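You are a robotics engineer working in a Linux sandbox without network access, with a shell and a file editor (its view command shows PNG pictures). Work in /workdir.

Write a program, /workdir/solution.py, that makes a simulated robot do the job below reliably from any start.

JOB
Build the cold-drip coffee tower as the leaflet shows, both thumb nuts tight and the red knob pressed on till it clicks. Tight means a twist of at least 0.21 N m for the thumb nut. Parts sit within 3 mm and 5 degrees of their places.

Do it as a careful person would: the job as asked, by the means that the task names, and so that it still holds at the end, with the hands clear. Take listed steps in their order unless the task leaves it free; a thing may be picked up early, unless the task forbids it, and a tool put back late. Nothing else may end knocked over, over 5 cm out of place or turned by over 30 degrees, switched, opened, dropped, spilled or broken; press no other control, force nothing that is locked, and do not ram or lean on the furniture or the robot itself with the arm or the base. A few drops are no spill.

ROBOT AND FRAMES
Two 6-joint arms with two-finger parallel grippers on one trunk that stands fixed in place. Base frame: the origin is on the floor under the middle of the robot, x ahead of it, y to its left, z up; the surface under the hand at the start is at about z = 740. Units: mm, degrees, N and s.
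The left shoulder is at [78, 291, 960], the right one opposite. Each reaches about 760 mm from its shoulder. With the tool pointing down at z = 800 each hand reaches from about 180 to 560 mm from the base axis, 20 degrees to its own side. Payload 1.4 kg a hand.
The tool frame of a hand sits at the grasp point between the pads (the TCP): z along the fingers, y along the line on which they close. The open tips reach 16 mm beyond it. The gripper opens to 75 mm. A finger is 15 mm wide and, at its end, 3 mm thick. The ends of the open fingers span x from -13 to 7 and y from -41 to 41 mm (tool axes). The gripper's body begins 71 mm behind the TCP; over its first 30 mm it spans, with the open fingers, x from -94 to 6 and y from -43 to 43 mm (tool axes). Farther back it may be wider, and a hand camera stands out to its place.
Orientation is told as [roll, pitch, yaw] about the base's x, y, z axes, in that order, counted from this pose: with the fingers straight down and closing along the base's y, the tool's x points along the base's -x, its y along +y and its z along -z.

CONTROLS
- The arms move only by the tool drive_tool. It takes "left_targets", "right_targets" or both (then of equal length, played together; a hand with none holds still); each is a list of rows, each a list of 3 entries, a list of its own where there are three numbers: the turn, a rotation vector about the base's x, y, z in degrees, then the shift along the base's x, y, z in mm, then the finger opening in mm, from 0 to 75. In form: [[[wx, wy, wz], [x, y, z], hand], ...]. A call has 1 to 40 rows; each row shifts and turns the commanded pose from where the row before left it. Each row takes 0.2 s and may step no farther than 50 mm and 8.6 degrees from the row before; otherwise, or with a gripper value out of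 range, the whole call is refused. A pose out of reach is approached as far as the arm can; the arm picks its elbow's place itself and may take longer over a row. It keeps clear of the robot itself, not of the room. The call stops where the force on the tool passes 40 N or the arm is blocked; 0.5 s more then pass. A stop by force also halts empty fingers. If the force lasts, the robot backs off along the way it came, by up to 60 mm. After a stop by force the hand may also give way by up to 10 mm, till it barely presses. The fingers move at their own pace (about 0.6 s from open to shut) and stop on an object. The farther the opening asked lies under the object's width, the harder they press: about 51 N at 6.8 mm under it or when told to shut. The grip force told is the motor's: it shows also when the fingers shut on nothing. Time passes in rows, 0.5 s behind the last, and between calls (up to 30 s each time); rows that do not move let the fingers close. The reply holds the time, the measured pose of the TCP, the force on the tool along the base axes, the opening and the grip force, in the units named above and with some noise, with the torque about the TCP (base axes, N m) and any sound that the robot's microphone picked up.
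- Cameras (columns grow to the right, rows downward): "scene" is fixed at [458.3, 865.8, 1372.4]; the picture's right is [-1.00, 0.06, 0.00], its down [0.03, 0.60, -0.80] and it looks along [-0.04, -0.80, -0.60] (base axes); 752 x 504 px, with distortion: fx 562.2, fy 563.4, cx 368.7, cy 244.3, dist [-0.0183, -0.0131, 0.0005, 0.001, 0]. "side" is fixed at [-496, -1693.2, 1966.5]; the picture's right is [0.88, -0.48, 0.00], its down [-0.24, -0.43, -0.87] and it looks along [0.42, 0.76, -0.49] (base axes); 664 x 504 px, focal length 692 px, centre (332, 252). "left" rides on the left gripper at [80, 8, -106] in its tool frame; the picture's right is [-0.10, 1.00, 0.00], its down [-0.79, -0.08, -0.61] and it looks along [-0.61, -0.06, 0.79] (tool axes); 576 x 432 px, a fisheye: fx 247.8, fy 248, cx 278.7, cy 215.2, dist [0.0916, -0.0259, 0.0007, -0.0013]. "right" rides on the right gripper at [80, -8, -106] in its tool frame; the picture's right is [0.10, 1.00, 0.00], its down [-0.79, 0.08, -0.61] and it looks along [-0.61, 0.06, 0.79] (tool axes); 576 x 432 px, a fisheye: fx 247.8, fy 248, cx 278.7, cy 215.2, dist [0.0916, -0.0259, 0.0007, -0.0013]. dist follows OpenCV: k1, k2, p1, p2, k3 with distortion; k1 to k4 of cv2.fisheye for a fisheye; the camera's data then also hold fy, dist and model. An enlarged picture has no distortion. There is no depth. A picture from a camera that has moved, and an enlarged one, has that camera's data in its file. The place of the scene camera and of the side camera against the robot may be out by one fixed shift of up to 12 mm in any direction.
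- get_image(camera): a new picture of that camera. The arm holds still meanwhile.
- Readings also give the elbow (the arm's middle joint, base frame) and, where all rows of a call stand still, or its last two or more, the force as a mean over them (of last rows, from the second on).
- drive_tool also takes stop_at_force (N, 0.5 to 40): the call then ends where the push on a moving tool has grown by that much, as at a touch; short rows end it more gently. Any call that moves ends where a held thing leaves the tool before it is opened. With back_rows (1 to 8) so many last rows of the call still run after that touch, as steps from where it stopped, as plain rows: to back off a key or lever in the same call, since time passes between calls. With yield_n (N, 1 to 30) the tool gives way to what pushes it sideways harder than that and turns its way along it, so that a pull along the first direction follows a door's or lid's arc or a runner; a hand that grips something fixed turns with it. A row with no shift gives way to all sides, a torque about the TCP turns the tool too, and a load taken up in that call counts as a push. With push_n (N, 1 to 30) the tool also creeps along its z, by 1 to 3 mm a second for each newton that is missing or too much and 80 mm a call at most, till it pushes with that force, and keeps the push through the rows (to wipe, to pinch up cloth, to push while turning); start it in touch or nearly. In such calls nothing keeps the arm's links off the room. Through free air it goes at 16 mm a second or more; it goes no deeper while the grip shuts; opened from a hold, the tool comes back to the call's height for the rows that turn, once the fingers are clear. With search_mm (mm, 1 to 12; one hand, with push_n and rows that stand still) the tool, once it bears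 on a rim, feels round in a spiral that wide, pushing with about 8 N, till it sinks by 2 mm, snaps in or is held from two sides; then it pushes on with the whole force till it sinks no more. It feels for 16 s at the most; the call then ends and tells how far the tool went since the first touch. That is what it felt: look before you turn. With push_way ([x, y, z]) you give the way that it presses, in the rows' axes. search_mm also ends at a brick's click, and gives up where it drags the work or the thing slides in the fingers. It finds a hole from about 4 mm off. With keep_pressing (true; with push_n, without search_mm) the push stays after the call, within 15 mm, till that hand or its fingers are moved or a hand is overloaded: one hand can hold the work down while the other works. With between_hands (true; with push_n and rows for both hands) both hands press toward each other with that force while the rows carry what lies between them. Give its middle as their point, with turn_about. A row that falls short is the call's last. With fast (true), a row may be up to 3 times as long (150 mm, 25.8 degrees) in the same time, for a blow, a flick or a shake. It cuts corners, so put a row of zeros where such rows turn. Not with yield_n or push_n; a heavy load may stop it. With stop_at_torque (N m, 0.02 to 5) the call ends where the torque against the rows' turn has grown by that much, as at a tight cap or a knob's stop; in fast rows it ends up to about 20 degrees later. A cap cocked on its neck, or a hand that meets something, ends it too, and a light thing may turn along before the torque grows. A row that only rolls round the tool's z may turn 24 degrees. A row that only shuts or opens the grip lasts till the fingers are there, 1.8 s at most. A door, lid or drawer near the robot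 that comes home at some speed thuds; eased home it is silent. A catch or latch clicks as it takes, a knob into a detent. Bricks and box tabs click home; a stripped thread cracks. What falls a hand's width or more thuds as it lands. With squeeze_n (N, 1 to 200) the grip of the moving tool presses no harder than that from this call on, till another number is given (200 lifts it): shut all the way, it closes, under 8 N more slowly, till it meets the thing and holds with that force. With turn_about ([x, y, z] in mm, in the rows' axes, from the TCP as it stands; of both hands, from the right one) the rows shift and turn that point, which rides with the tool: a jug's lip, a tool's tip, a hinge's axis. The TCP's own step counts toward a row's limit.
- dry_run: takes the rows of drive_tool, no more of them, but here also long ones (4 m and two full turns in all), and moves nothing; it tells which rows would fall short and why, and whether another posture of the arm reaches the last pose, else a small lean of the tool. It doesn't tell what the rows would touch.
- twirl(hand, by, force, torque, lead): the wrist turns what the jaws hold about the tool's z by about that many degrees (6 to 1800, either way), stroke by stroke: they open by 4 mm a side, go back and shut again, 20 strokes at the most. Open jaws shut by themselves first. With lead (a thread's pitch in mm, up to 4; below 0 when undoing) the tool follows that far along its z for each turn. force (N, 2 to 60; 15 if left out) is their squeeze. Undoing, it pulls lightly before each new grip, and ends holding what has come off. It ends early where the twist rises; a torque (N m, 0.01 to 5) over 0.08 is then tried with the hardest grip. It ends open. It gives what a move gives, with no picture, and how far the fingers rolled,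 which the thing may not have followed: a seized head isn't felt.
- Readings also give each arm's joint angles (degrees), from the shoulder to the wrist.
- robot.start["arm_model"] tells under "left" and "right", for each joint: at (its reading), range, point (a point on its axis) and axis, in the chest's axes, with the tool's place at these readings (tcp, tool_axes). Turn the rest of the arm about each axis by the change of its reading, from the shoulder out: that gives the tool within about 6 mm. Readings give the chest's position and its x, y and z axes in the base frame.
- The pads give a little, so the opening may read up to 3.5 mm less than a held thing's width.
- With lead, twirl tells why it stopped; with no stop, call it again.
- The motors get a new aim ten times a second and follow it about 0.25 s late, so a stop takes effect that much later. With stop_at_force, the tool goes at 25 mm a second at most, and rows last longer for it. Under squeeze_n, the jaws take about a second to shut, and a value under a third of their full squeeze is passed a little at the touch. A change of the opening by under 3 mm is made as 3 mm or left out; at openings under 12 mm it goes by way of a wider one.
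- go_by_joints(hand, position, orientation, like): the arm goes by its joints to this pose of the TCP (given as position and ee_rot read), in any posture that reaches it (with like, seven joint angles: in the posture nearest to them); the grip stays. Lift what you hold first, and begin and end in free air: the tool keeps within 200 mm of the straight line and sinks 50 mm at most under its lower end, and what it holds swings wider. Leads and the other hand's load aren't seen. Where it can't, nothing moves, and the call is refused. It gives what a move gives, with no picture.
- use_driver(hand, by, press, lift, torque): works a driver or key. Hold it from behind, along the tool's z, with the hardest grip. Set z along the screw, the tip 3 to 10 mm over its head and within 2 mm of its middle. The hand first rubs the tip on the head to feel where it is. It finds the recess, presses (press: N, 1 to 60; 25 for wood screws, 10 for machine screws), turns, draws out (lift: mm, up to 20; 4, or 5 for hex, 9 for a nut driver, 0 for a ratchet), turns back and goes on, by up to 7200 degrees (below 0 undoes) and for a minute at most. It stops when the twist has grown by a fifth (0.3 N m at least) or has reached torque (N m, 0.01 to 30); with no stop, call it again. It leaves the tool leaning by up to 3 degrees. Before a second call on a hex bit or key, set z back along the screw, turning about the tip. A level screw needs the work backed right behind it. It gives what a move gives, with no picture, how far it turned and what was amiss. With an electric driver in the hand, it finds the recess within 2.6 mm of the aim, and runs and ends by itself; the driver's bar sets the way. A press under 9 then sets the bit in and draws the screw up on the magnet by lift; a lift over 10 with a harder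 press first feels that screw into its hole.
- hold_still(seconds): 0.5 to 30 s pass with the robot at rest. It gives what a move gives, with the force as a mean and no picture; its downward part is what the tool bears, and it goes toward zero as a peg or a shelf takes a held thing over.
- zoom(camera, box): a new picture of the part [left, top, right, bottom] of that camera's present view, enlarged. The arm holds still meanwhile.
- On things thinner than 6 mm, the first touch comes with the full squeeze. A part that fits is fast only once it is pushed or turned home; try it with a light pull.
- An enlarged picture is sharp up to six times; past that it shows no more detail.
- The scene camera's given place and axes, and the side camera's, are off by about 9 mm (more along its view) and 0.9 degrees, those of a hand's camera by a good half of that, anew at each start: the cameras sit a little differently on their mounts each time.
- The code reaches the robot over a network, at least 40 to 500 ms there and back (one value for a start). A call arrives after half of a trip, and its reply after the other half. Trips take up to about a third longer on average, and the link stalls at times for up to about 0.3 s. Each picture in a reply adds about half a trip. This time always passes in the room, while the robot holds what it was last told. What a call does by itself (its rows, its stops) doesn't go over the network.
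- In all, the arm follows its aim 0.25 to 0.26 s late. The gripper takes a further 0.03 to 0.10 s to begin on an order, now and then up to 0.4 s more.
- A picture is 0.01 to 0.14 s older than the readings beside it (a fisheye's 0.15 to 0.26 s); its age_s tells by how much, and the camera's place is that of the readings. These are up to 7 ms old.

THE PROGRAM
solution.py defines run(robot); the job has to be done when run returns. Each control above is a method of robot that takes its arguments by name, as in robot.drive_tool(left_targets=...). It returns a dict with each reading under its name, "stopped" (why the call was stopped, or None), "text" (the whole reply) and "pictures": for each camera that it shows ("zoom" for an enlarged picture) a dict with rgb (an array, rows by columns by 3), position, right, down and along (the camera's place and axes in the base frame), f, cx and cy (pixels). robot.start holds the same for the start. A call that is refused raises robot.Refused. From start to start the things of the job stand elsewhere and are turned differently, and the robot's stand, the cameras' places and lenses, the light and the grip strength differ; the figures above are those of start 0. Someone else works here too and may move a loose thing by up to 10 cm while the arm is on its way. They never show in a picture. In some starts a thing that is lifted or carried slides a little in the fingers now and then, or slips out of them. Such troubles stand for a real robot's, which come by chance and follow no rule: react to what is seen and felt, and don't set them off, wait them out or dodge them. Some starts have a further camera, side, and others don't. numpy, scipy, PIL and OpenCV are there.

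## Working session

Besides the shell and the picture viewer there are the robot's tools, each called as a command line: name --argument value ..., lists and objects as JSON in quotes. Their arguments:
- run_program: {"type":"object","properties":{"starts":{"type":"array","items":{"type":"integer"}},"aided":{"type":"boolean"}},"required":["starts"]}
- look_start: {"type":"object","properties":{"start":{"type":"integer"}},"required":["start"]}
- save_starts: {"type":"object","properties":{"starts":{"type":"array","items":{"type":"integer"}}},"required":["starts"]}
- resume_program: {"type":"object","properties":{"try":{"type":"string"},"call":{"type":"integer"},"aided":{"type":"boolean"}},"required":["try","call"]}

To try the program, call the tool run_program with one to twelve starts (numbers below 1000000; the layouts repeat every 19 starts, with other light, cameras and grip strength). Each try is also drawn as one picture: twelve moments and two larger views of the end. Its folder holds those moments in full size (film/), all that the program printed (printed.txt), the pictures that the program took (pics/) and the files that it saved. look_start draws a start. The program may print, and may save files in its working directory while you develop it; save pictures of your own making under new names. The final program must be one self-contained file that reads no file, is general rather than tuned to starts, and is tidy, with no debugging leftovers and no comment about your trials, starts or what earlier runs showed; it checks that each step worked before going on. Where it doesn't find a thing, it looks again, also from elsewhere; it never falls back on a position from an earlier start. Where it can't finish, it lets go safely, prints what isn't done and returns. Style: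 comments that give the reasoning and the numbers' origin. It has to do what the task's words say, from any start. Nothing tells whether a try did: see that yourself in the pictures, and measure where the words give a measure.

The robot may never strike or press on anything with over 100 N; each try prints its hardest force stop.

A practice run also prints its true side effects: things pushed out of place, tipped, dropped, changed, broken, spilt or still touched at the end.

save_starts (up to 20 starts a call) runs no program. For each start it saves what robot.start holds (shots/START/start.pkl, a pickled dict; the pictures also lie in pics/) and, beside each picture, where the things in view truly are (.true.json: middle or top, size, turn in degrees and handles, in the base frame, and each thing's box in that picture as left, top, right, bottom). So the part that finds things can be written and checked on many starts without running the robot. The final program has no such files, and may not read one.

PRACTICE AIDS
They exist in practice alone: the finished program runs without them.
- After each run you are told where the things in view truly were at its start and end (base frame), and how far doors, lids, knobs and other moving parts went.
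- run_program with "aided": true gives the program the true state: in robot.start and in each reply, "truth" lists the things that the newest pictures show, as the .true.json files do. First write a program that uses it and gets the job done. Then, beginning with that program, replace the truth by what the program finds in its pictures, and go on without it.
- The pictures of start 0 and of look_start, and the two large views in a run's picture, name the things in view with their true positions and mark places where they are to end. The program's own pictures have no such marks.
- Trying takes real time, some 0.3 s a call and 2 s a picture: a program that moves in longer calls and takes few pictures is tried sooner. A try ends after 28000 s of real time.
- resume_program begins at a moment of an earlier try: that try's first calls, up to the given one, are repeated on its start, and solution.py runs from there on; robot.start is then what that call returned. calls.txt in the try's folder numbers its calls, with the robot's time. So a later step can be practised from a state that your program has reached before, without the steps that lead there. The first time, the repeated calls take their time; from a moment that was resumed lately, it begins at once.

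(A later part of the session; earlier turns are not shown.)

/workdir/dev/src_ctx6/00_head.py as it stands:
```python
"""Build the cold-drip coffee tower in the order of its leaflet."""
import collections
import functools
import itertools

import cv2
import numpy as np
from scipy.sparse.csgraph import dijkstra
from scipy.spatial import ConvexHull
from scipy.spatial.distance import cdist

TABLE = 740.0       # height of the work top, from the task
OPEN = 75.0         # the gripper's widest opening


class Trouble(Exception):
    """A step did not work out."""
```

```bash
cd /workdir; cat dev/src/00_head.py dev/src/10_geometry.py dev/src/20_shapes.py
```

```text
"""Build the cold-drip coffee tower in the order of its leaflet."""
import collections
import contextlib
import functools
import itertools

import cv2
import numpy as np
from scipy.sparse.csgraph import dijkstra
from scipy.spatial import ConvexHull
from scipy.spatial.distance import cdist

TABLE = 740.0       # height of the work top, from the task
OPEN = 75.0         # the gripper's widest opening


class Trouble(Exception):
    """A step did not work out."""


# ---------------------------------------------------------------------------
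# Geometry. Poses are 4 x 4 matrices; lengths are in mm and angles in degrees.
# ---------------------------------------------------------------------------

def rot(vector):
    return cv2.Rodrigues(np.radians(np.asarray(vector, float)))[0]


def rotvec(R):
    sine = np.array([R[2, 1] - R[1, 2], R[0, 2] - R[2, 0], R[1, 0] - R[0, 1]]) / 2
    size, cosine = np.linalg.norm(sine), (np.trace(R) - 1) / 2
    if size < 1e-4 and cosine < 0:
        return np.degrees(cv2.Rodrigues(np.ascontiguousarray(R))[0].ravel())
    return np.degrees(sine * (np.arctan2(size, cosine) / size if size > 1e-12 else 1))


def frame(*axes):
    """The rotation nearest to three rounded axes."""
    left, _, right = np.linalg.svd(np.array(axes, float).T)
    return left @ right


def pose(place=(0, 0, 0), R=None):
    T = np.eye(4)
    T[:3, 3] = place
    if R is not None:
        T[:3, :3] = R
    return T


def upright(x, y, yaw=0, z=TABLE):
    return pose((x, y, z), rot((0, 0, yaw)))


def inverse(T):
    return pose(-T[:3, :3].T @ T[:3, 3], T[:3, :3].T)


def carry(T, points):
    return np.asarray(points, float) @ T[:3, :3].T + T[:3, 3]


def carry_balls(T, balls):
    """Balls are rows of x, y, z and radius."""
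    return np.c_[carry(T, balls[:, :3]), balls[:, 3]]


def nudged(T, twist):
    """T shifted and turned by six numbers given in its own axes."""
    return T @ pose(twist[:3], rot(twist[3:]))


def twist_between(A, B):
    D = inverse(A) @ B
    return np.r_[D[:3, 3], rotvec(D[:3, :3])]


def shifted(T, shift):
    return pose(T[:3, 3] + shift, T[:3, :3])


def raised(T, height):
    return shifted(T, (0, 0, height))


def gap(A, B):
    """Distance and angle between two poses."""
    twist = twist_between(A, B)
    return np.linalg.norm(twist[:3]), np.linalg.norm(twist[3:])


def between(A, B, step, turn):
    """Evenly spaced poses after A up to B, at most step mm and turn degrees apart."""
    count = int(max(1, *np.ceil(np.divide(gap(A, B), (step, turn)))))
    return [nudged(A, twist_between(A, B) * (i + 1) / count) for i in range(count)]


def unit(vector):
    return np.asarray(vector, float) / np.linalg.norm(vector)


def yaw_of(T):
    return np.degrees(np.arctan2(T[1, 0], T[0, 0]))


def lean_of(T):
    return np.degrees(np.arccos(np.clip(T[2, 2], -1, 1)))


def wrapped(angle, period=360):
    return (angle + period / 2) % period - period / 2


DOWN = np.diag([-1.0, 1.0, -1.0])       # the tool's axes at roll = pitch = yaw = 0


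def attitude(heading, tilt):
    """Tool axes with level jaws, the fingers tilted from straight down toward the heading."""
    return rot((0, 0, heading)) @ rot((0, -tilt, 0)) @ DOWN


def rectangle(x0, x1, y0, y1, *heights):
    return [(x, y, z) for z in heights for x, y in ((x0, y0), (x1, y0), (x1, y1), (x0, y1))]


def ring(radius, z, x=0.0, count=12):
    angle = np.arange(count) * 2 * np.pi / count
    return np.c_[x + radius * np.cos(angle), radius * np.sin(angle), np.full(count, float(z))]


def slab_distance(size, T, points):
    """How far points (x, y) lie outside a level rectangle at the pose T."""
    local = np.abs((points - T[:2, 3]) @ T[:2, :2])
    return np.linalg.norm(np.maximum(local - np.divide(size[:2], 2), 0), axis=-1)


class Hull:
    """A convex solid, kept as its bounding planes."""

    def __init__(self, corners):
        self.hull = ConvexHull(corners)
        self.planes = np.unique(self.hull.equations.round(5), axis=0)

    def skin(self, step):
        """Its corners, and points about step mm apart on the edges of its triangles."""
        corners = self.hull.points
        points = list(corners[self.hull.vertices])
        for i, j in {tuple(sorted(pair)) for face in self.hull.simplices for pair in itertools.combinations(face, 2)}:
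            for point in np.linspace(corners[i], corners[j], int(np.linalg.norm(corners[i] - corners[j]) / step) + 2):
                if cdist([point], points).min() > 0.7 * step:
                    points.append(point)
        return np.array(points)

    def distance(self, points):
        """Negative inside; never more than the true distance outside."""
        return (points @ self.planes[:, :3].T + self.planes[:, 3]).max(axis=-1)

    def hides(self, points, eye, swell):
        """Which sight lines from the points to the eye pass through the swollen solid."""
        start = points @ self.planes[:, :3].T + self.planes[:, 3] - swell
        slope = (eye - points) @ self.planes[:, :3].T
        slope[np.abs(slope) < 1e-9] = 1e-9
        enter = np.where(slope < 0, -start / slope, 0).max(axis=1)
        leave = np.where(slope > 0, -start / slope, 1).min(axis=1)
        return np.maximum(enter, 0) < np.minimum(leave, 1)


class Tube:
    """An upright hollow cylinder on the x axis of its part."""

    def __init__(self, bore, radius, z0, z1, x=0.0):
        self.bore, self.radius, self.z0, self.z1, self.x = bore, radius, z0, z1, x
        self.middle = (z0 + z1) / 2

    def hides(self, points, eye, swell):
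        way = eye - points
        way[np.abs(way) < 1e-9] = 1e-9
        ends = (np.array([[self.z0 - swell], [self.z1 + swell]]) - points[:, 2]) / way[:, 2]
        first, last = np.maximum(ends.min(axis=0), 0), np.minimum(ends.max(axis=0), 1)
        start, way = points[:, :2] - (self.x, 0), way[:, :2]
        nearest = np.clip(-(start * way).sum(axis=1) / (way * way).sum(axis=1), first, last)
        reach = [np.linalg.norm(start + t[:, None] * way, axis=1) for t in (nearest, first, last)]
        return ((first < last) & (reach[0] < self.radius + swell)
                & (np.maximum(reach[1], reach[2]) > self.bore - swell))

    def outline(self, eye):
        """The two lines along which the wall turns away from the eye."""
        across = eye[:2] - (self.x, 0)
        distance = np.linalg.norm(across)
        if self.z1 - self.z0 < 5 or distance < self.radius + 1:
            return []
        angles = np.arctan2(across[1], across[0]) + np.arccos(self.radius / distance) * np.array([1, -1])
        feet = np.c_[self.x + self.radius * np.cos(angles), self.radius * np.sin(angles)]
        return [((*foot, self.z0 + 1), (*foot, self.z1 - 1)) for foot in feet]

    def balls(self):
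        """Balls that stand for the solid in clearance checks."""
        if self.radius < 10:
            heights = np.linspace(self.z0 + 2, self.z1 - 2, int((self.z1 - self.z0) / 6) + 2)
            return np.array([(self.x, 0, z, self.radius) for z in heights])
        heights = np.linspace(self.z0, self.z1, int((self.z1 - self.z0) / 10) + 2)
        points = [ring(self.radius, z, self.x, int(self.radius * 0.8)) for z in heights]
        points += [ring(r, self.z1, self.x, int(r * 0.7) + 1) for r in np.arange(self.radius - 9, self.bore, -9)]
        return np.pad(np.vstack(points), ((0, 0), (0, 1)))


# ---------------------------------------------------------------------------
# The things of the job. Sizes were measured in close-up pictures; each part's
# origin is the middle of its foot.
# ---------------------------------------------------------------------------

class Shape:
    """What a part looks like (circles, lines), what it hides (solids) and the room it takes."""

    def __init__(self, tubes=(), circles=(), lines=(), slab=None, rounding=0, feet=0, glass=(), leans=(0, 90, 180)):
        self.tubes = [Tube(*tube) for tube in tubes]
        self.circles, self.lines, self.solids = list(circles), list(lines), list(self.tubes)
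        self.slab, self.rounding = slab, rounding
        self.walls = self.tubes + [Tube(*tube) for tube in glass]
        self.leans = (0,) if slab else leans        # the ways in which it can come to rest
        self.waist = max(self.walls, key=lambda wall: wall.radius * (wall.z1 - wall.z0), default=None)
        balls = [wall.balls() for wall in self.walls]
        if slab:
            x, y, z = np.divide(slab, (2, 2, 1)) - rounding
            self.corners = np.array(rectangle(-x, x, -y, y, feet + rounding, z))
            self.solids.append(Hull(self.corners))
            balls.append([(u, v, slab[2] - 2, 2) for u in np.linspace(2 - slab[0] / 2, slab[0] / 2 - 2, slab[0] // 10)
                          for v in np.linspace(2 - slab[1] / 2, slab[1] / 2 - 2, slab[1] // 10 + 1)])
        self.balls = np.vstack(balls) if balls else np.zeros((0, 4))
        self.height = max([wall.z1 for wall in self.walls] + [slab[2] if slab else 0])
        self.radius = max(np.hypot(self.balls[:, 0], self.balls[:, 1]) + self.balls[:, 3], default=0)
        self.extent = np.hypot(self.radius, self.height / 2) + 2

    def resting(self, lean):
        """The pose in which the part rests with its waist over the origin and its axis leaning toward x."""
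        if lean == 0:
            return np.eye(4)
        R = rot((0, lean, 0))
        lowest = min(R[2] @ (wall.radius, 0, z) for wall in self.walls for z in (wall.z0, wall.z1))
        return pose((-R[0, 2] * self.waist.middle, 0, -lowest), R)

    def slab_lines(self, eye):
        """A sharp slab shows all its level edges; a rounded one only its outline."""
        for i in range(8 if self.slab else 0):
            a, b = self.corners[i], self.corners[i // 4 * 4 + (i + 1) % 4]
            outward = unit(np.cross(b - a, eye - a))
            sides = (self.corners - a) @ outward
            if not self.rounding or min(sides.max(), -sides.min()) < 1e-6:
                yield np.array([a, b]) - np.sign(sides.sum()) * self.rounding * outward

    def edges(self, eye, step):
        """Points about step mm apart on the edges that the eye sees, and their directions."""
        points, ways = [], []
        for radius, z, *x in self.circles:
            count = int(max(10, 2 * np.pi * radius / step))
            points.append(ring(radius, z, *x, count=count))
            ways.append(np.cross((0, 0, 1), ring(1, 0, count=count)))
        for a, b in [*self.lines, *self.slab_lines(eye), *(line for tube in self.tubes for line in tube.outline(eye))]:
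            way = np.subtract(b, a)
            count = int(max(2, np.linalg.norm(way) / step))
            points.append(a + np.outer((np.arange(count) + 0.5) / count, way))
            ways.append(np.tile(unit(way), (count, 1)))
        points, ways = np.vstack(points), np.vstack(ways)
        seen = ~self.hides(points, eye, -0.15)
        return points[seen], ways[seen]

    def hides(self, points, eye, swell):
        hidden = np.zeros(len(points), bool)
        for solid in self.solids:
            hidden |= solid.hides(points, eye, swell)
        return hidden


def cap(spigot, bore):
    """A 56 mm flange on a 7 mm spigot, with 1 mm chamfers: shower disc, collar and lid."""
    return Shape(tubes=[(bore, 28, 7, 16), (bore + 1, 27, 16, 17), (bore, spigot, 0, 7)],
                 circles=[(28, 7), (28, 16), (27, 17), (bore + 1, 17), (bore, 16), (spigot, 0.7)])


def vessel(neck, shoulder, height, band, circles=()):
    """Clear glass shows faintly and hides nothing; the cameras go mostly by its coloured band."""
    radius, low, high = band
    return Shape(tubes=[(radius - 0.1, radius, low + 0.8, high - 0.8)], circles=[(radius, low), (radius, high), *circles],
                 glass=[(neck - 3, neck, 0, shoulder), (25, 28, shoulder, height)])


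def spacer(height):
    return Shape(tubes=[(4.5, 9, 0, height)], leans=(0, 90),
                 circles=[(radius, z) for radius in (9, 4.9) for z in (0.3, height - 0.3)])


SLAB, ROD, ROD_TOP = 18, 62, 224        # the base: its slab's top, rods from the middle, their top
LEAFLET_TOP = (170, 243)            # an A3 sheet leans back this far and stands this high
RACK_SLOTS = {"valve": 100, "short 1": 50, "short 2": 0, "long 1": -50, "long 2": -100}

# Polished rods mirror their surroundings at the very edge, so 8 mm ones look 7.6 mm thick.
SHAPES = {
    "base": Shape(slab=(170, 100, SLAB), rounding=2.5, feet=2,
                  tubes=[(29.6, 32.5, SLAB - 1, SLAB + 3.5)] + [(0, 3.8, SLAB, ROD_TOP - 1, x) for x in (-ROD, ROD)],
                  circles=[(radius, SLAB + z) for radius in (29.6, 32.5) for z in (0, 3.8)]
                  + [(2.8, ROD_TOP, x) for x in (-ROD, ROD)]),
    "shelf": Shape(slab=(160, 56, 12), circles=[(19.7, 12), (4.4, 12, -ROD), (4.4, 12, ROD)]),
    "long": spacer(100),
    "short": spacer(70),
    "carafe": vessel(28, 5, 74, (28.1, 39, 57.5), [(28, 74), (25.5, 74), (25.5, 3.5)]),
    "cup": vessel(19.2, 26, 66, (28.4, 54, 64)),
    "reservoir": vessel(14.4, 24, 78, (28.4, 64, 76)),
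    "mesh": Shape(tubes=[(0, 24, 0, 3), (0, 3, 3, 18), (0, 6.5, 18, 27.5)],
                  circles=[(24, 0.2), (24, 3), (20, 3), (6.5, 18), (6, 28)], leans=(0, 125.5, 180)),
    "disc": cap(24.4, 3),
    "collar": cap(19.2, 15),
    "lid": cap(24.4, 4.6),
    "nut": Shape(tubes=[(4.5, 14, 4, 14), (4.5, 8.6, 0, 4)], circles=[(14, 14), (14, 4), (4.5, 14), (8.6, 0)]),
    "valve": Shape(tubes=[(0, 3.8, 0, 97)], circles=[(2.8, 98)], leans=(0, 90)),
    "knob": Shape(tubes=[(0, 12, 0, 13), (0, 11, 13, 14)], circles=[(12, 0), (12, 13), (11, 14)]),
    "rack": Shape(slab=(250, 64, 10), circles=[(11, 35, RACK_SLOTS["valve"])],      # a socket and four pegs
                  tubes=[(5, 11, 10, 35, x) if name == "valve" else (0, 3.5, 10, 30, x)
                         for name, x in RACK_SLOTS.items()]),
    "leaflet": Shape(lines=[((0, y, 2), (LEAFLET_TOP[0], y, LEAFLET_TOP[1])) for y in (-210, 210)]),
}

# The leaflet's order, with each part's place on the base: x along the rods' line and the height of its
# foot. Its gates are the things that it has to pass, with the height at which the foot meets each.
Step = collections.namedtuple("Step", "x foot gates")
RODS = [("base", ROD_TOP)]
STEPS = {
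    "long 2": Step(ROD, SLAB, RODS),
    "long 1": Step(-ROD, SLAB, RODS),
    "carafe": Step(0, SLAB, [("base", 125), ("base", 22)]),       # at 125 the hand comes between the rods
    "shelf 1": Step(0, 118, RODS),
    "cup": Step(0, 104, [("shelf 1", 130)]),
    "mesh": Step(0, 133, [("cup", 170)]),
    "short 2": Step(ROD, 130, RODS),
    "short 1": Step(-ROD, 130, RODS),
    "disc": Step(0, 163, [("cup", 170)]),
    "shelf 2": Step(0, 200, RODS),
    "collar": Step(0, 205, [("shelf 2", 212)]),
    "nut 1": Step(ROD, 212, RODS),
    "nut 2": Step(-ROD, 212, RODS),
    "reservoir": Step(0, 198, [("collar", 222)]),
    "valve": Step(0, 202, [("reservoir", 276), ("reservoir", 225)]),
    "lid": Step(0, 269, [("valve", 300), ("reservoir", 276)]),
    "knob": Step(0, 290.2, [("valve", 300)]),
}

# A finger's outline as its own camera sees it, in tool axes with y counted outward from the pad.
FINGER_OUTLINE = [(-48.5, 2.2, -32), (-36.9, 1.3, -20), (-17.5, 0, 1.4), (-4.8, 0, 15.4),
                  (5.5, 0, 15.4), (5.9, 2.7, 16), (6, 7.6, -11.6), (6.1, 12.6, -24)]


def fingers_shape(opening):
    outlines = [(np.array(FINGER_OUTLINE) + (0, opening / 2, 0)) * (1, side, 1) for side in (1, -1)]
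    return Shape(lines=[line for outline in outlines for line in itertools.pairwise(outline)])


# The hand in tool axes, from the task's figures and from pictures by the other hand.
# A finger's rows give z, its back edge's x and its thickness; its front edge is at x = 6.
FINGER = [(16, -5, 3), (0, -19, 6), (-12, -31, 8), (-24, -43, 13), (-35, -57, 19), (-47, -92, 25), (-62, -95, 26)]
HOUSING = [Hull(rectangle(-95, 7, -46, 46, -57, -82)),
           Hull(np.vstack([ring(31, z, -44, 8) for z in (-80, -195)])),     # motors
           Hull(rectangle(-95, -70, -17, 17, -80, -107))]
CAMERA_MOUNT = [Hull(rectangle(-15, 75, -14, 14, -110, -124)), Hull(rectangle(70, 104, -24, 24, -98, -132))]
FINGER_HULLS = {side: [Hull([corner for z, back, thick in rows
                             for corner in rectangle(back, 6, 0, side * thick, z)])
                       for rows in (FINGER[:3], FINGER[2:5], FINGER[4:])] for side in (1, -1)}


def hand_solids(opening, camera=True):
    """The hand's convex pieces, each with its shift along the tool's y."""
    return ([(hull, side * opening / 2) for side, hulls in FINGER_HULLS.items() for hull in hulls]
            + [(hull, 0) for hull in HOUSING + CAMERA_MOUNT * camera])


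@functools.cache
def skin_of(hull, step):
    return np.pad(hull.skin(step), ((0, 0), (0, 1)))


def hand_balls(opening, step=14):
    """Points all over the hand, as balls without size."""
    return np.vstack([skin_of(hull, step) + (0, y, 0, 0) for hull, y in hand_solids(opening)])


def hand_gap(opening, balls):
    """The least gap between the hand and balls that are given in its tool axes."""
    return min((hull.distance(balls[:, :3] - (0, y, 0)) - balls[:, 3]).min(initial=60)
               for hull, y in hand_solids(opening))
```

```bash
cd /workdir; cat dev/src/30_chain.py dev/src/40_vision.py dev/src/50_arm.py
```

```text
# ---------------------------------------------------------------------------
# Kinematics and the running estimate
# ---------------------------------------------------------------------------

class Chain:
    """Closed-form kinematics of one arm, set up from robot.start["arm_model"].

    Its six angles are: swivel about the vertical, three pitches (shoulder, elbow, wrist)
    and the wrist's sideways bend and roll. Each differs from a joint reading only by a
    sign and a constant.
    """

    def __init__(self, model, chest):
        joints = [0, 1, 3, 4, 5, 6]     # the third of the seven readings is a dummy
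        points, axes = np.array(model["point"])[joints] + chest, np.array(model["axis"])[joints]
        tool = pose(np.add(model["tcp"], chest), frame(*model["tool_axes"]))
        wrist = points[5] + axes[5] * ((points[4] - points[5]) @ axes[5])   # the last two axes meet here
        self.foot = np.r_[points[0, :2], points[1, 2]]
        self.shoulder = np.linalg.norm(points[1] - self.foot)
        self.links = np.linalg.norm(np.diff([*points[1:4], wrist], axis=0), axis=1)
        self.wrist = carry(inverse(tool), wrist)
        self.start = tool
        sense = np.sign([axes[0, 2], 1, 1, 1, axes[4] @ np.cross(axes[3], tool[:3, 2]), axes[5] @ tool[:3, 2]])
        ranges = np.array(model["range"])[joints] - np.array(model["at"])[joints, None]
        self.low, self.high = np.sort(self.angles(tool)[0][:, None] + sense[:, None] * ranges, axis=1).T

    def angles(self, T):
        """The angles for a tool pose, and by how many mm the arm could stretch farther."""
        wrist = carry(T, self.wrist) - self.foot
        swivel = np.degrees(np.arctan2(wrist[1], wrist[0]))
        R = rot((0, 0, -swivel)) @ T[:3, :3]
        pitch = np.arctan2(R[0, 2], R[2, 2]) % (2 * np.pi)
        upper, fore, last = self.links
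        out = np.hypot(wrist[0], wrist[1]) - self.shoulder - last * np.sin(pitch)
        up = wrist[2] - last * np.cos(pitch)
        elbow = np.arccos(np.clip((out ** 2 + up ** 2 - upper ** 2 - fore ** 2) / (2 * upper * fore), -1, 1))
        shoulder = np.arctan2(out, up) - np.arctan2(fore * np.sin(elbow), upper + fore * np.cos(elbow))
        rest = [shoulder, elbow, pitch - shoulder - elbow, -np.arcsin(R[1, 2]), np.arctan2(R[1, 0], R[1, 1])]
        return np.r_[swivel, np.degrees(rest)], upper + fore - np.hypot(out, up)

    def joints(self, angles):
        """The places of shoulder, elbow, wrist pitch joint and wrist centre."""
        swivel, pitches = np.radians(angles[0]), np.radians(np.cumsum(angles[1:4]))
        out = self.shoulder + np.cumsum(np.r_[0, self.links * np.sin(pitches)])
        up = np.cumsum(np.r_[0, self.links * np.cos(pitches)])
        return self.foot + np.c_[out * np.cos(swivel), out * np.sin(swivel), up]

    def tool(self, angles):
        R = (rot((0, 0, angles[0])) @ rot((0, angles[1:4].sum(), 0))
             @ rot((angles[4], 0, 0)) @ rot((0, 0, angles[5])))
        return pose(self.joints(angles)[3] - R @ self.wrist, R)

    def balls(self, angles):
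        """Balls that cover the links and the wrist's side motor."""
        shoulder, elbow, pitch, wrist = self.joints(angles)
        side = rot((0, 0, angles[0])) @ rot((0, angles[1:4].sum(), 0)) @ (-1, 0, 0)
        centres = [*np.linspace(shoulder, elbow, 5), *np.linspace(elbow, pitch, 6)[1:],
                   wrist + 55 * side, pitch + 40 * side, wrist]
        return np.c_[centres, [50, 40, 40, 40, 55, 45, 40, 40, 40, 45, 42, 35, 36]]


class Belief:
    """One Gaussian over every unknown: the errors of arms and cameras, and the parts' places."""

    def __init__(self):
        self.mean, self.cov = np.zeros(0), np.zeros((0, 0))

    def add(self, sigma):
        slot = len(self.mean) + np.arange(len(sigma))
        self.mean, self.cov = np.pad(self.mean, (0, len(slot))), np.pad(self.cov, (0, len(slot)))
        self.loosen(slot, sigma)
        return slot

    def loosen(self, slot, sigma):
        self.cov[slot, slot] += np.square(sigma)

    def fade(self, slot, keep, sigma):
        """Keep only a share of what is known about these unknowns; sigma is their natural spread."""
        keep = np.broadcast_to(keep, len(slot))
        self.mean[slot] *= keep
        self.cov[slot] *= keep[:, None]
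        self.cov[:, slot] *= keep
        self.loosen(slot, np.sqrt(1 - keep ** 2) * sigma)

    def slopes(self, function, slots):
        """How the pose function(mean) moves, in its own axes, with each unknown."""
        centre, slopes = function(self.mean), np.zeros((6, len(self.mean)))
        for i in slots:
            mean = self.mean.copy()
            mean[i] += 0.01
            slopes[:, i] = twist_between(centre, function(mean)) / 0.01
        return slopes

    def update(self, slopes, information, pull):
        """Kalman update with a measurement of a pose, in information form."""
        cross = self.cov @ slopes.T
        gain = cross @ np.linalg.inv(np.eye(6) + information @ slopes @ cross)
        self.mean += gain @ pull
        self.cov -= gain @ information @ cross.T
        self.cov = (self.cov + self.cov.T) / 2


class Frame:
    """A pose under estimation: a nominal pose on a parent, corrected by six unknowns."""

    def __init__(self, belief):
        self.belief, self.slot = belief, belief.add(np.ones(6))
        self.parent = self.rest = None

    def put(self, parent, rest, sigma):
        self.parent, self.rest = parent, rest
        self.belief.fade(self.slot, 0.0, np.array(sigma))

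    def relative(self, mean=None):
        return nudged(self.rest, (self.belief.mean if mean is None else mean)[self.slot])

    def pose(self, mean=None):
        return self.parent.pose(mean) @ self.relative(mean) if self.parent else self.relative(mean)

    def slots(self):
        return np.r_[self.slot, self.parent.slots()] if self.parent else self.slot


class Body(Frame):
    """A thing that rests on the table (no parent), in a hand or on the tower."""

    def __init__(self, belief, name):
        super().__init__(belief)
        self.name, self.kind = name, name.split()[0]
        self.shape, self.rest, self.lost = SHAPES[self.kind], upright(450, 0), True

    def put(self, parent, rest, sigma):
        super().put(parent, rest, sigma)
        self.lost = False

    def lose(self):
        """The thing is no longer where it was; that place is kept only as the first one to look at."""
        self.put(None, self.pose(), np.zeros(6))
        self.lost = True

    def root(self):
        """What the thing ultimately rides on: a thing that rests on the table (itself, maybe), or an arm."""
        return self.parent.root() if isinstance(self.parent, Body) else self.parent or self

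    def fallen(self):
        return self.parent is None and lean_of(self.pose()) > 45

    def footing(self):
        """The level frame on which the thing rests. Its x runs along a lying thing."""
        T = self.pose()
        if not self.fallen():
            return T
        R = rot((0, 0, np.degrees(np.arctan2(T[1, 2], T[0, 2]))))
        return pose(T[:3, 3] - R @ self.shape.resting(lean_of(T))[:3, 3], R)

    def balls(self, T=None):
        return carry_balls(self.pose() if T is None else T, self.shape.balls)

    def middle(self):
        return carry(self.pose(), (0, 0, self.shape.height / 2))

    def distance(self, points):
        """How far points of the table (x, y) lie outside its footprint."""
        if self.shape.slab:
            return slab_distance(self.shape.slab, self.pose(), points)
        length = self.shape.height * np.sin(np.radians(lean_of(self.pose())))
        return slab_distance((length, 0), self.footing(), points) - self.shape.radius

    def doubt(self, shift, turn, rise=0.0, tip=0.0):
        """The thing may have slid or turned on what it rests on; or it may rest higher, or tipped."""
        spread = np.kron(np.eye(2), self.pose()[:3, :3].T) * (shift, shift, rise, tip, tip, turn)
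        self.belief.cov[np.ix_(self.slot, self.slot)] += spread @ spread.T

    def doubt_grip(self, shift, turn):
        """The thing may have slid in the plane of the pads that hold it, or swung between them."""
        hand = inverse(self.relative())
        along, across, deep = hand[:3, :3].T
        swing = np.r_[np.cross(carry(hand, self.parent.grip.pad), np.radians(across)), across]
        for twist in (np.r_[shift * along, 0, 0, 0], np.r_[shift * deep, 0, 0, 0], turn * swing):
            self.belief.cov[np.ix_(self.slot, self.slot)] += np.outer(twist, twist)

    def bounds(self, margin):
        """Points round the thing, for a camera to frame."""
        heights = (-margin, self.shape.height + margin)
        if self.shape.slab:
            x, y = np.divide(self.shape.slab[:2], 2) + margin
            return carry(self.pose(), rectangle(-x, x, -y, y, *heights))
        return carry(self.pose(), np.vstack([ring(self.shape.radius + margin, z) for z in heights]))


# ---------------------------------------------------------------------------
# Measuring in pictures: a part's edges are drawn where it is expected and
# pulled onto the edges that the picture shows.
# ---------------------------------------------------------------------------

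class Lens:
    """Maps points in a camera's axes to the pixels of a fisheye picture or of an enlarged, undistorted one."""

    def __init__(self, picture):
        self.focal = np.array([picture["f"], picture.get("fy", picture["f"])])
        self.centre = np.array([picture["cx"], picture["cy"]])
        self.size = np.array(picture["rgb"].shape[1::-1])
        self.dist = picture["dist"] if picture.get("model") == "fisheye" else None

    def pixels(self, points):
        flat, depth = points[..., :2], points[..., 2:]
        if self.dist is None:
            return self.centre + self.focal * np.clip(flat / np.maximum(depth, 1e-3), -5, 5)
        out = np.linalg.norm(flat, axis=-1, keepdims=True) + 1e-9
        angle = np.minimum(np.arctan2(out, depth), 1.5)
        return self.centre + self.focal * flat / out * angle * np.polyval([*self.dist[::-1], 1], angle ** 2)

    def shows(self, points, border=4):
        """In the picture, and within the 63 degrees past which a fisheye's image circle darkens."""
        pixels = self.pixels(points)
        return ((pixels > border).all(axis=-1) & (pixels < self.size - 1 - border).all(axis=-1)
                & (points[..., 2] > 0.45 * np.linalg.norm(points, axis=-1)))


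def camera_pose(picture):
    return pose(picture["position"], frame(picture["right"], picture["down"], picture["along"]))


class Camera(Frame):
    """A hand's camera. Its mount is off by a good half of a fixed camera's 9 mm and 0.9 degrees."""

    def __init__(self, arm, picture):
        super().__init__(arm.cell.belief)
        self.lens = Lens(picture)
        self.put(arm, inverse(arm.read) @ camera_pose(picture), [4, 4, 4, 0.35, 0.35, 0.35])

    def box(self, points):
        """The square to enlarge so that it holds the points, or None if they are out of view."""
        points = carry(inverse(self.pose()), points)
        pixels = self.lens.pixels(points[self.lens.shows(points)])
        if len(pixels) == 0:
            return None
        # Enlarging more than six times shows no more detail.
        half = np.clip(np.ptp(pixels, axis=0).max() / 2, self.lens.size[0] / 12, self.lens.size[1] / 2 - 1)
        middle = np.clip((pixels.min(axis=0) + pixels.max(axis=0)) / 2, half, self.lens.size - 1 - half)
        return [int(value) for value in (*(middle - half), *(middle + half))]


def sample(image, pixels, mode=cv2.INTER_LINEAR):
    pixels = pixels.astype(np.float32)
    return cv2.remap(image, pixels[..., 0], pixels[..., 1], mode, borderMode=cv2.BORDER_REPLICATE)


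def blurred(image, sigma):
    return cv2.GaussianBlur(image, (0, 0), sigma)


def doubled(normals):
    """Directions at twice their angle, so that light-to-dark and dark-to-light count alike."""
    x, y = normals[..., 0], normals[..., 1]
    return np.stack([x * x - y * y, 2 * x * y], axis=-1)


def edge_field(image, faint):
    """Each pixel's doubled edge normal, of length near 1 where the contrast is well over faint."""
    slopes = np.stack([cv2.Sobel(image, cv2.CV_32F, *order, scale=1 / 8) for order in ((1, 0), (0, 1))], axis=-1)
    field = doubled(slopes).sum(axis=2)
    return field / (np.linalg.norm(field, axis=-1, keepdims=True) + faint ** 2)


class View:
    """One picture. It is kept as log colour, in which neither exposure nor colour cast changes an edge."""

    FAINT = 0.035       # change of log colour per pixel that wood grain and noise stay under

    def __init__(self, camera, picture, reads):
        self.camera, self.lens, self.reads = camera, Lens(picture), reads
        self.image = blurred(np.log(picture["rgb"].astype(np.float32) + 16), 0.8)
        self.field, self.fields = edge_field(self.image, self.FAINT), {}

    def draw(self, T, points, ways):
        """Pixels and normals of edge points, and how the pixels move per mm or degree of the part."""
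        pixels = self.lens.pixels(carry(T, points))
        motion = np.stack([self.lens.pixels(carry(T, points + step)) - pixels for step in np.eye(3) * 0.1], 2) * 10
        tangents = np.einsum("nij,nj->ni", motion, ways)
        normals = tangents[:, ::-1] * (1, -1) / (np.linalg.norm(tangents, axis=1, keepdims=True) + 1e-9)
        return pixels, normals, np.dstack([motion, np.radians(np.cross(points[:, None], motion))])

    def agreement(self, pixels, normals, blur):
        """How well edges at these pixels lie along the picture's, to within blur pixels."""
        blur = 2 ** round(np.log2(max(blur, 1)))
        if blur not in self.fields:
            self.fields[blur] = blurred(self.field, blur).astype(np.float32)
        return np.einsum("...nk,nk->...n", sample(self.fields[blur], pixels), doubled(normals).astype(np.float32))

    def search(self, pixels, normals, motion, cov):
        """The twist that lays the drawn edges best on the picture's.

        Rods and rims have many parallel edges, each a false fit to get stuck on. So twists
        are drawn from all that the covariance allows, and the best breed in ever finer steps.
        """
        chance, root = np.random.default_rng(0), np.linalg.cholesky(cov)
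        few = chance.permutation(len(pixels))[:130]
        pixels, normals, motion = pixels[few], normals[few], motion[few] @ root
        across = np.einsum("ni,nij->nj", normals, motion)
        spread = np.percentile(np.linalg.norm(across, axis=1), 85)
        motion = motion.reshape(-1, 6).T.astype(np.float32)
        draws = 1.5 * chance.normal(size=(int(np.clip(300 * spread, 600, 4000)), 6))
        for step in np.geomspace(max(spread / 3, 1.5), 0.7, 4 + int(spread > 10)):
            moved = pixels + (draws.astype(np.float32) @ motion).reshape(len(draws), -1, 2)
            score = np.maximum(self.agreement(moved, normals, step * 0.7), 0).mean(axis=1)
            order = np.argsort(-score * (1 - 0.004 * (draws ** 2).sum(axis=1)))     # ties go to the nearer one
            best = draws[order[0]]
            scatter = np.linalg.cholesky(np.linalg.inv(2 * np.eye(6) + across.T @ across / len(few) / (step / 2) ** 2))
            draws = draws[order[:40]]
            draws = np.vstack([draws, draws.repeat(25, axis=0) + chance.normal(size=(1000, 6)) @ scatter.T])
        return root @ best

    def nearest_edges(self, pixels, normals, sigma):
        """Along each normal: the offset to the picture's edge, and how sure that match is (0 to 1)."""
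        offsets = np.arange(-int(2.5 * sigma) - 2.5, int(2.5 * sigma) + 2.6, 0.5)
        lines = pixels[:, None] + offsets[:, None] * normals[:, None]
        aside = (normals[:, ::-1] * (1, -1))[:, None]
        profile = np.mean([sample(self.image, lines + k * aside, cv2.INTER_CUBIC) for k in (-1.5, 0, 1.5)], axis=0)
        contrast = np.linalg.norm(profile[:, 2:] - profile[:, :-2], axis=2)
        before, here, after = contrast[:, :-2], contrast[:, 1:-1], contrast[:, 2:]
        peak = (here > before) & (here >= after)
        offsets = offsets[2:-2] + peak * 0.25 * (before - after) / np.minimum(before + after - 2 * here, -1e-6)
        parallel = (sample(self.field, lines[:, 2:-2]) * doubled(normals)[:, None]).sum(axis=2)
        weights = peak * np.maximum(parallel, 0) * np.exp(-0.5 * (offsets / sigma) ** 2)
        total = weights.sum(axis=1)
        return (weights * offsets).sum(axis=1) / (total + 1e-9), np.minimum(total / 0.5, 1)

    def fit(self, T, cov, points, ways):
        """Fit a part that is expected at T (camera axes) with the given covariance.

        Returns what the picture tells about the part's twist from T, as information matrix
        and pull; then the fit's quality and surprise.
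        """
        cov = cov + 1e-6 * np.eye(6)
        prior = np.linalg.inv(cov)
        pixels, normals, motion = self.draw(T, points, ways)
        twist = self.search(pixels, normals, motion, cov)
        # Sizes are known to about 0.15 mm and edges to 0.3 px. These errors are shared by
        # neighbouring points, so all points together count as no more than 16.
        noise = np.hypot(0.3, 0.15 * self.lens.focal[0] / np.linalg.norm(carry(T, points), axis=1).mean())
        share = min(16 / len(points), 0.2)
        # Growing the part by 0.1 mm is a seventh unknown: it keeps size from passing for distance.
        outward = points - points.mean(axis=0)
        outward *= 0.1 / np.sqrt((outward ** 2).sum(axis=1).mean())
        for sigma in np.geomspace(max(3 * noise, 2.5), max(noise, 0.8), 5):
            pixels, normals, motion = self.draw(nudged(T, twist), points, ways)
            slopes = np.einsum("ni,nij->nj", normals, motion)
            offsets, sure = self.nearest_edges(pixels, normals, sigma)
            weights = sure * share / noise ** 2
            growth = (slopes[:, :3] * outward).sum(axis=1)
            mixed = slopes.T @ (weights * growth)
            weighted = slopes.T * weights - np.outer(mixed, weights * growth) / (1 + weights @ growth ** 2)
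            information, pull = weighted @ slopes, weighted @ (offsets + slopes @ twist)
            twist = np.linalg.solve(information + prior, pull)
        return information, pull, sure.mean(), np.sqrt(twist @ prior @ twist)


# A measurement of a pose. Quality is the share of the drawn edges that found an edge, surprise
# how many standard deviations it lies from the expected pose, share how much of it is in view, and
# count how many edge points that makes.
Fit = collections.namedtuple("Fit", "information pull quality surprise slopes share count")


# ---------------------------------------------------------------------------
# The arms
# ---------------------------------------------------------------------------

class Arm:
    """One arm. Its methods take and give true poses; only read and aim are as the motors tell.

    The true joint angles differ from the read ones by an offset, a part that grows with
    the angle (sag), and play that changes as the joint moves; and the arm's foot sits
    shifted and leaning. The belief holds all four.
    """

    MIDDLE = np.array([0, 10, 100, 40, 0, 0])               # angles of a usual working posture
    SAG = np.array([0, 0.25, 0, -0.25, -0.4, 0])            # degrees per radian that gravity adds, as measured
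    PLAY = np.array([0.15, 0.15, 0.15, 0.3, 0.3, 0.3])      # what the other errors leave unexplained

    def __init__(self, cell, side):
        start, belief = cell.robot.start, cell.belief
        self.cell, self.side, self.sign = cell, side, 1 if side == "left" else -1
        self.chain = Chain(start["arm_model"][side], start["chest position"])
        self.offset, self.sag = belief.add([0.8, 1, 0.8, 2.5, 2.5, 3.5]), belief.add([0.25] * 6)
        self.play, self.mount = belief.add(self.PLAY), belief.add([9, 4, 2.5, 0.4, 1.2])
        self.angles = self.chain.angles(self.chain.start)[0]
        self.note(start)
        self.aim, self.opening, self.held, self.grip = self.read, OPEN, None, None
        self.camera = Camera(self, start["pictures"][side])
        self.fingers = Frame(belief)
        self.fingers.put(self, np.eye(4), [0.1, 0.1, 0.1, 0.05, 0.05, 0.05])

    def note(self, reply):
        roll, pitch, yaw = reply[self.side + "_ee_rot"]
        R = rot((0, 0, yaw)) @ rot((0, pitch, 0)) @ rot((roll, 0, 0)) @ DOWN
        self.note_pose(pose(reply[self.side + "_position"], R))
        self.width, self.twist = reply[self.side + "_grip_width"], reply[self.side + "_torque"][2]
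        self.force = np.array(reply.get(self.side + "_mean force", reply[self.side + "_contact_force"]))

    def note_pose(self, read):
        angles = self.chain.angles(read)[0]
        self.cell.belief.fade(self.play, np.exp(-np.abs(angles - self.angles) / 15), self.PLAY)
        self.read, self.angles = read, angles

    def error(self, angles, mean):
        return mean[self.offset] + mean[self.play] + (self.SAG + mean[self.sag]) * np.radians(angles - self.MIDDLE)

    def footing(self, mean):
        """Where the mount's errors carry the arm as a whole."""
        return nudged(pose(self.chain.foot), np.r_[mean[self.mount], 0]) @ pose(-self.chain.foot)

    def tool(self, angles, mean=None):
        mean = self.cell.belief.mean if mean is None else mean
        return self.footing(mean) @ self.chain.tool(angles + self.error(angles, mean))

    def pose(self, mean=None):
        return self.tool(self.angles, mean)

    def slots(self):
        return np.r_[self.offset, self.sag, self.play, self.mount]

    def doubt(self, shift, turn):
        """The tool may be off by more than its play explains: the shift by the arm, the turn by the wrist."""
        self.cell.belief.loosen(self.play, np.repeat([shift / 8, turn / 2], 3))

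    def holds(self):
        """Whether the jaws stand at the width of the gripped part; the pads give by up to 3.5 mm."""
        return -5 < self.width - self.grip.width < 2.5

    def placing(self, place, heading):
        """The tool pose, at this heading, that holds the held part upright at the place. A slab takes its turn too."""
        hand = inverse(self.held.relative())
        turn = heading - np.degrees(np.arctan2(-hand[0, 1], hand[1, 1]))
        if self.held.shape.slab:
            turn += wrapped(yaw_of(place) - turn, 180)
        return pose(place[:3, 3], rot((0, 0, turn))) @ hand

    def solve(self, T):
        """The angles, as they would be read, that bring the tool truly to T."""
        mean = self.cell.belief.mean
        true = self.chain.angles(inverse(self.footing(mean)) @ T)[0]
        return true - self.error(true - self.error(true, mean), mean)

    def leeway(self, angles):
        """Degrees to the nearest joint limit. Under 15 degrees of bend the elbow counts as stretched."""
        return min((angles - self.chain.low).min(), (self.chain.high - angles).min(), angles[2] - 15)

    def rows(self, path):
        """Rows that take the aim through these read poses."""
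        rows = []
        for T in path:
            turn, shift = rotvec(T[:3, :3] @ self.aim[:3, :3].T), T[:3, 3] - self.aim[:3, 3]
            rows.append([turn.tolist(), shift.tolist(), float(self.opening)])
            self.aim = T
        return rows

    def line(self, T, step=25):
        """Read poses on the straight way from the aim to the true pose T."""
        return between(self.aim, self.chain.tool(self.solve(T)), step, 6)

    def go(self, T, step=25, rest=2, **options):
        return self.cell.drive({self: self.line(T, step)}, rest, **options)

    def trust(self):
        """Count further moves from where the tool is, which takes out the soft joints' droop."""
        self.aim = self.read

    def settle(self, T, within=1.5, tries=3):
        """Bring the tool to T in free air. Friction leaves each try about a millimetre off."""
        for _ in range(tries):
            distance, angle = gap(self.pose(), T)
            if distance < within and angle < within:
                return
            self.trust()
            self.go(T)

    def nudge(self, shift, point=None, **options):
        """Shift a point that rides with the tool by the first three joints alone.

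        The wrist sticks over its first 0.6 degrees, which would spoil a small move by 2 mm.
        """
        point = np.zeros(3) if point is None else carry(inverse(self.pose()), point)
        angles, steps = self.chain.angles(self.aim)[0], np.eye(6)[:3]
        slopes = [carry(self.chain.tool(angles + step), point) - carry(self.aim, point) for step in 0.01 * steps]
        angles += 0.01 * np.linalg.solve(np.transpose(slopes), shift) @ steps
        return self.cell.drive({self: between(self.aim, self.chain.tool(angles), 3, 6)}, **options)

    def jaws(self, opening, **options):
        self.opening = opening
        return self.cell.drive({self: [self.aim]}, 2, **options)

    def vantage(self, target, heading, dip, distance):
        """The tool pose from which the hand's camera looks at the target along this heading and dip.

        The sight line runs 18 degrees off the tool's z, clear of the fingertips at 33.
        """
        R = attitude(heading, 72 - dip)
        eye = target - distance * rot((0, 0, heading)) @ rot((0, dip, 0))[:, 0]
        return pose(eye - R @ self.camera.relative()[:3, 3], R)

    def bearing(self, point):
        """The heading along which the arm reaches straight out to the point."""
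        return np.degrees(np.arctan2(*(point[:2] - self.chain.foot[:2])[::-1]))

    def balls(self, T=None, opening=None):
        """Hand and links as the other arm has to avoid them, with a margin for both arms' errors."""
        T = self.pose() if T is None else T
        hand = hand_balls(self.opening if opening is None else opening)
        return np.vstack([carry_balls(T, hand), self.chain.balls(self.chain.angles(T)[0])]) + (0, 0, 0, 12)
```

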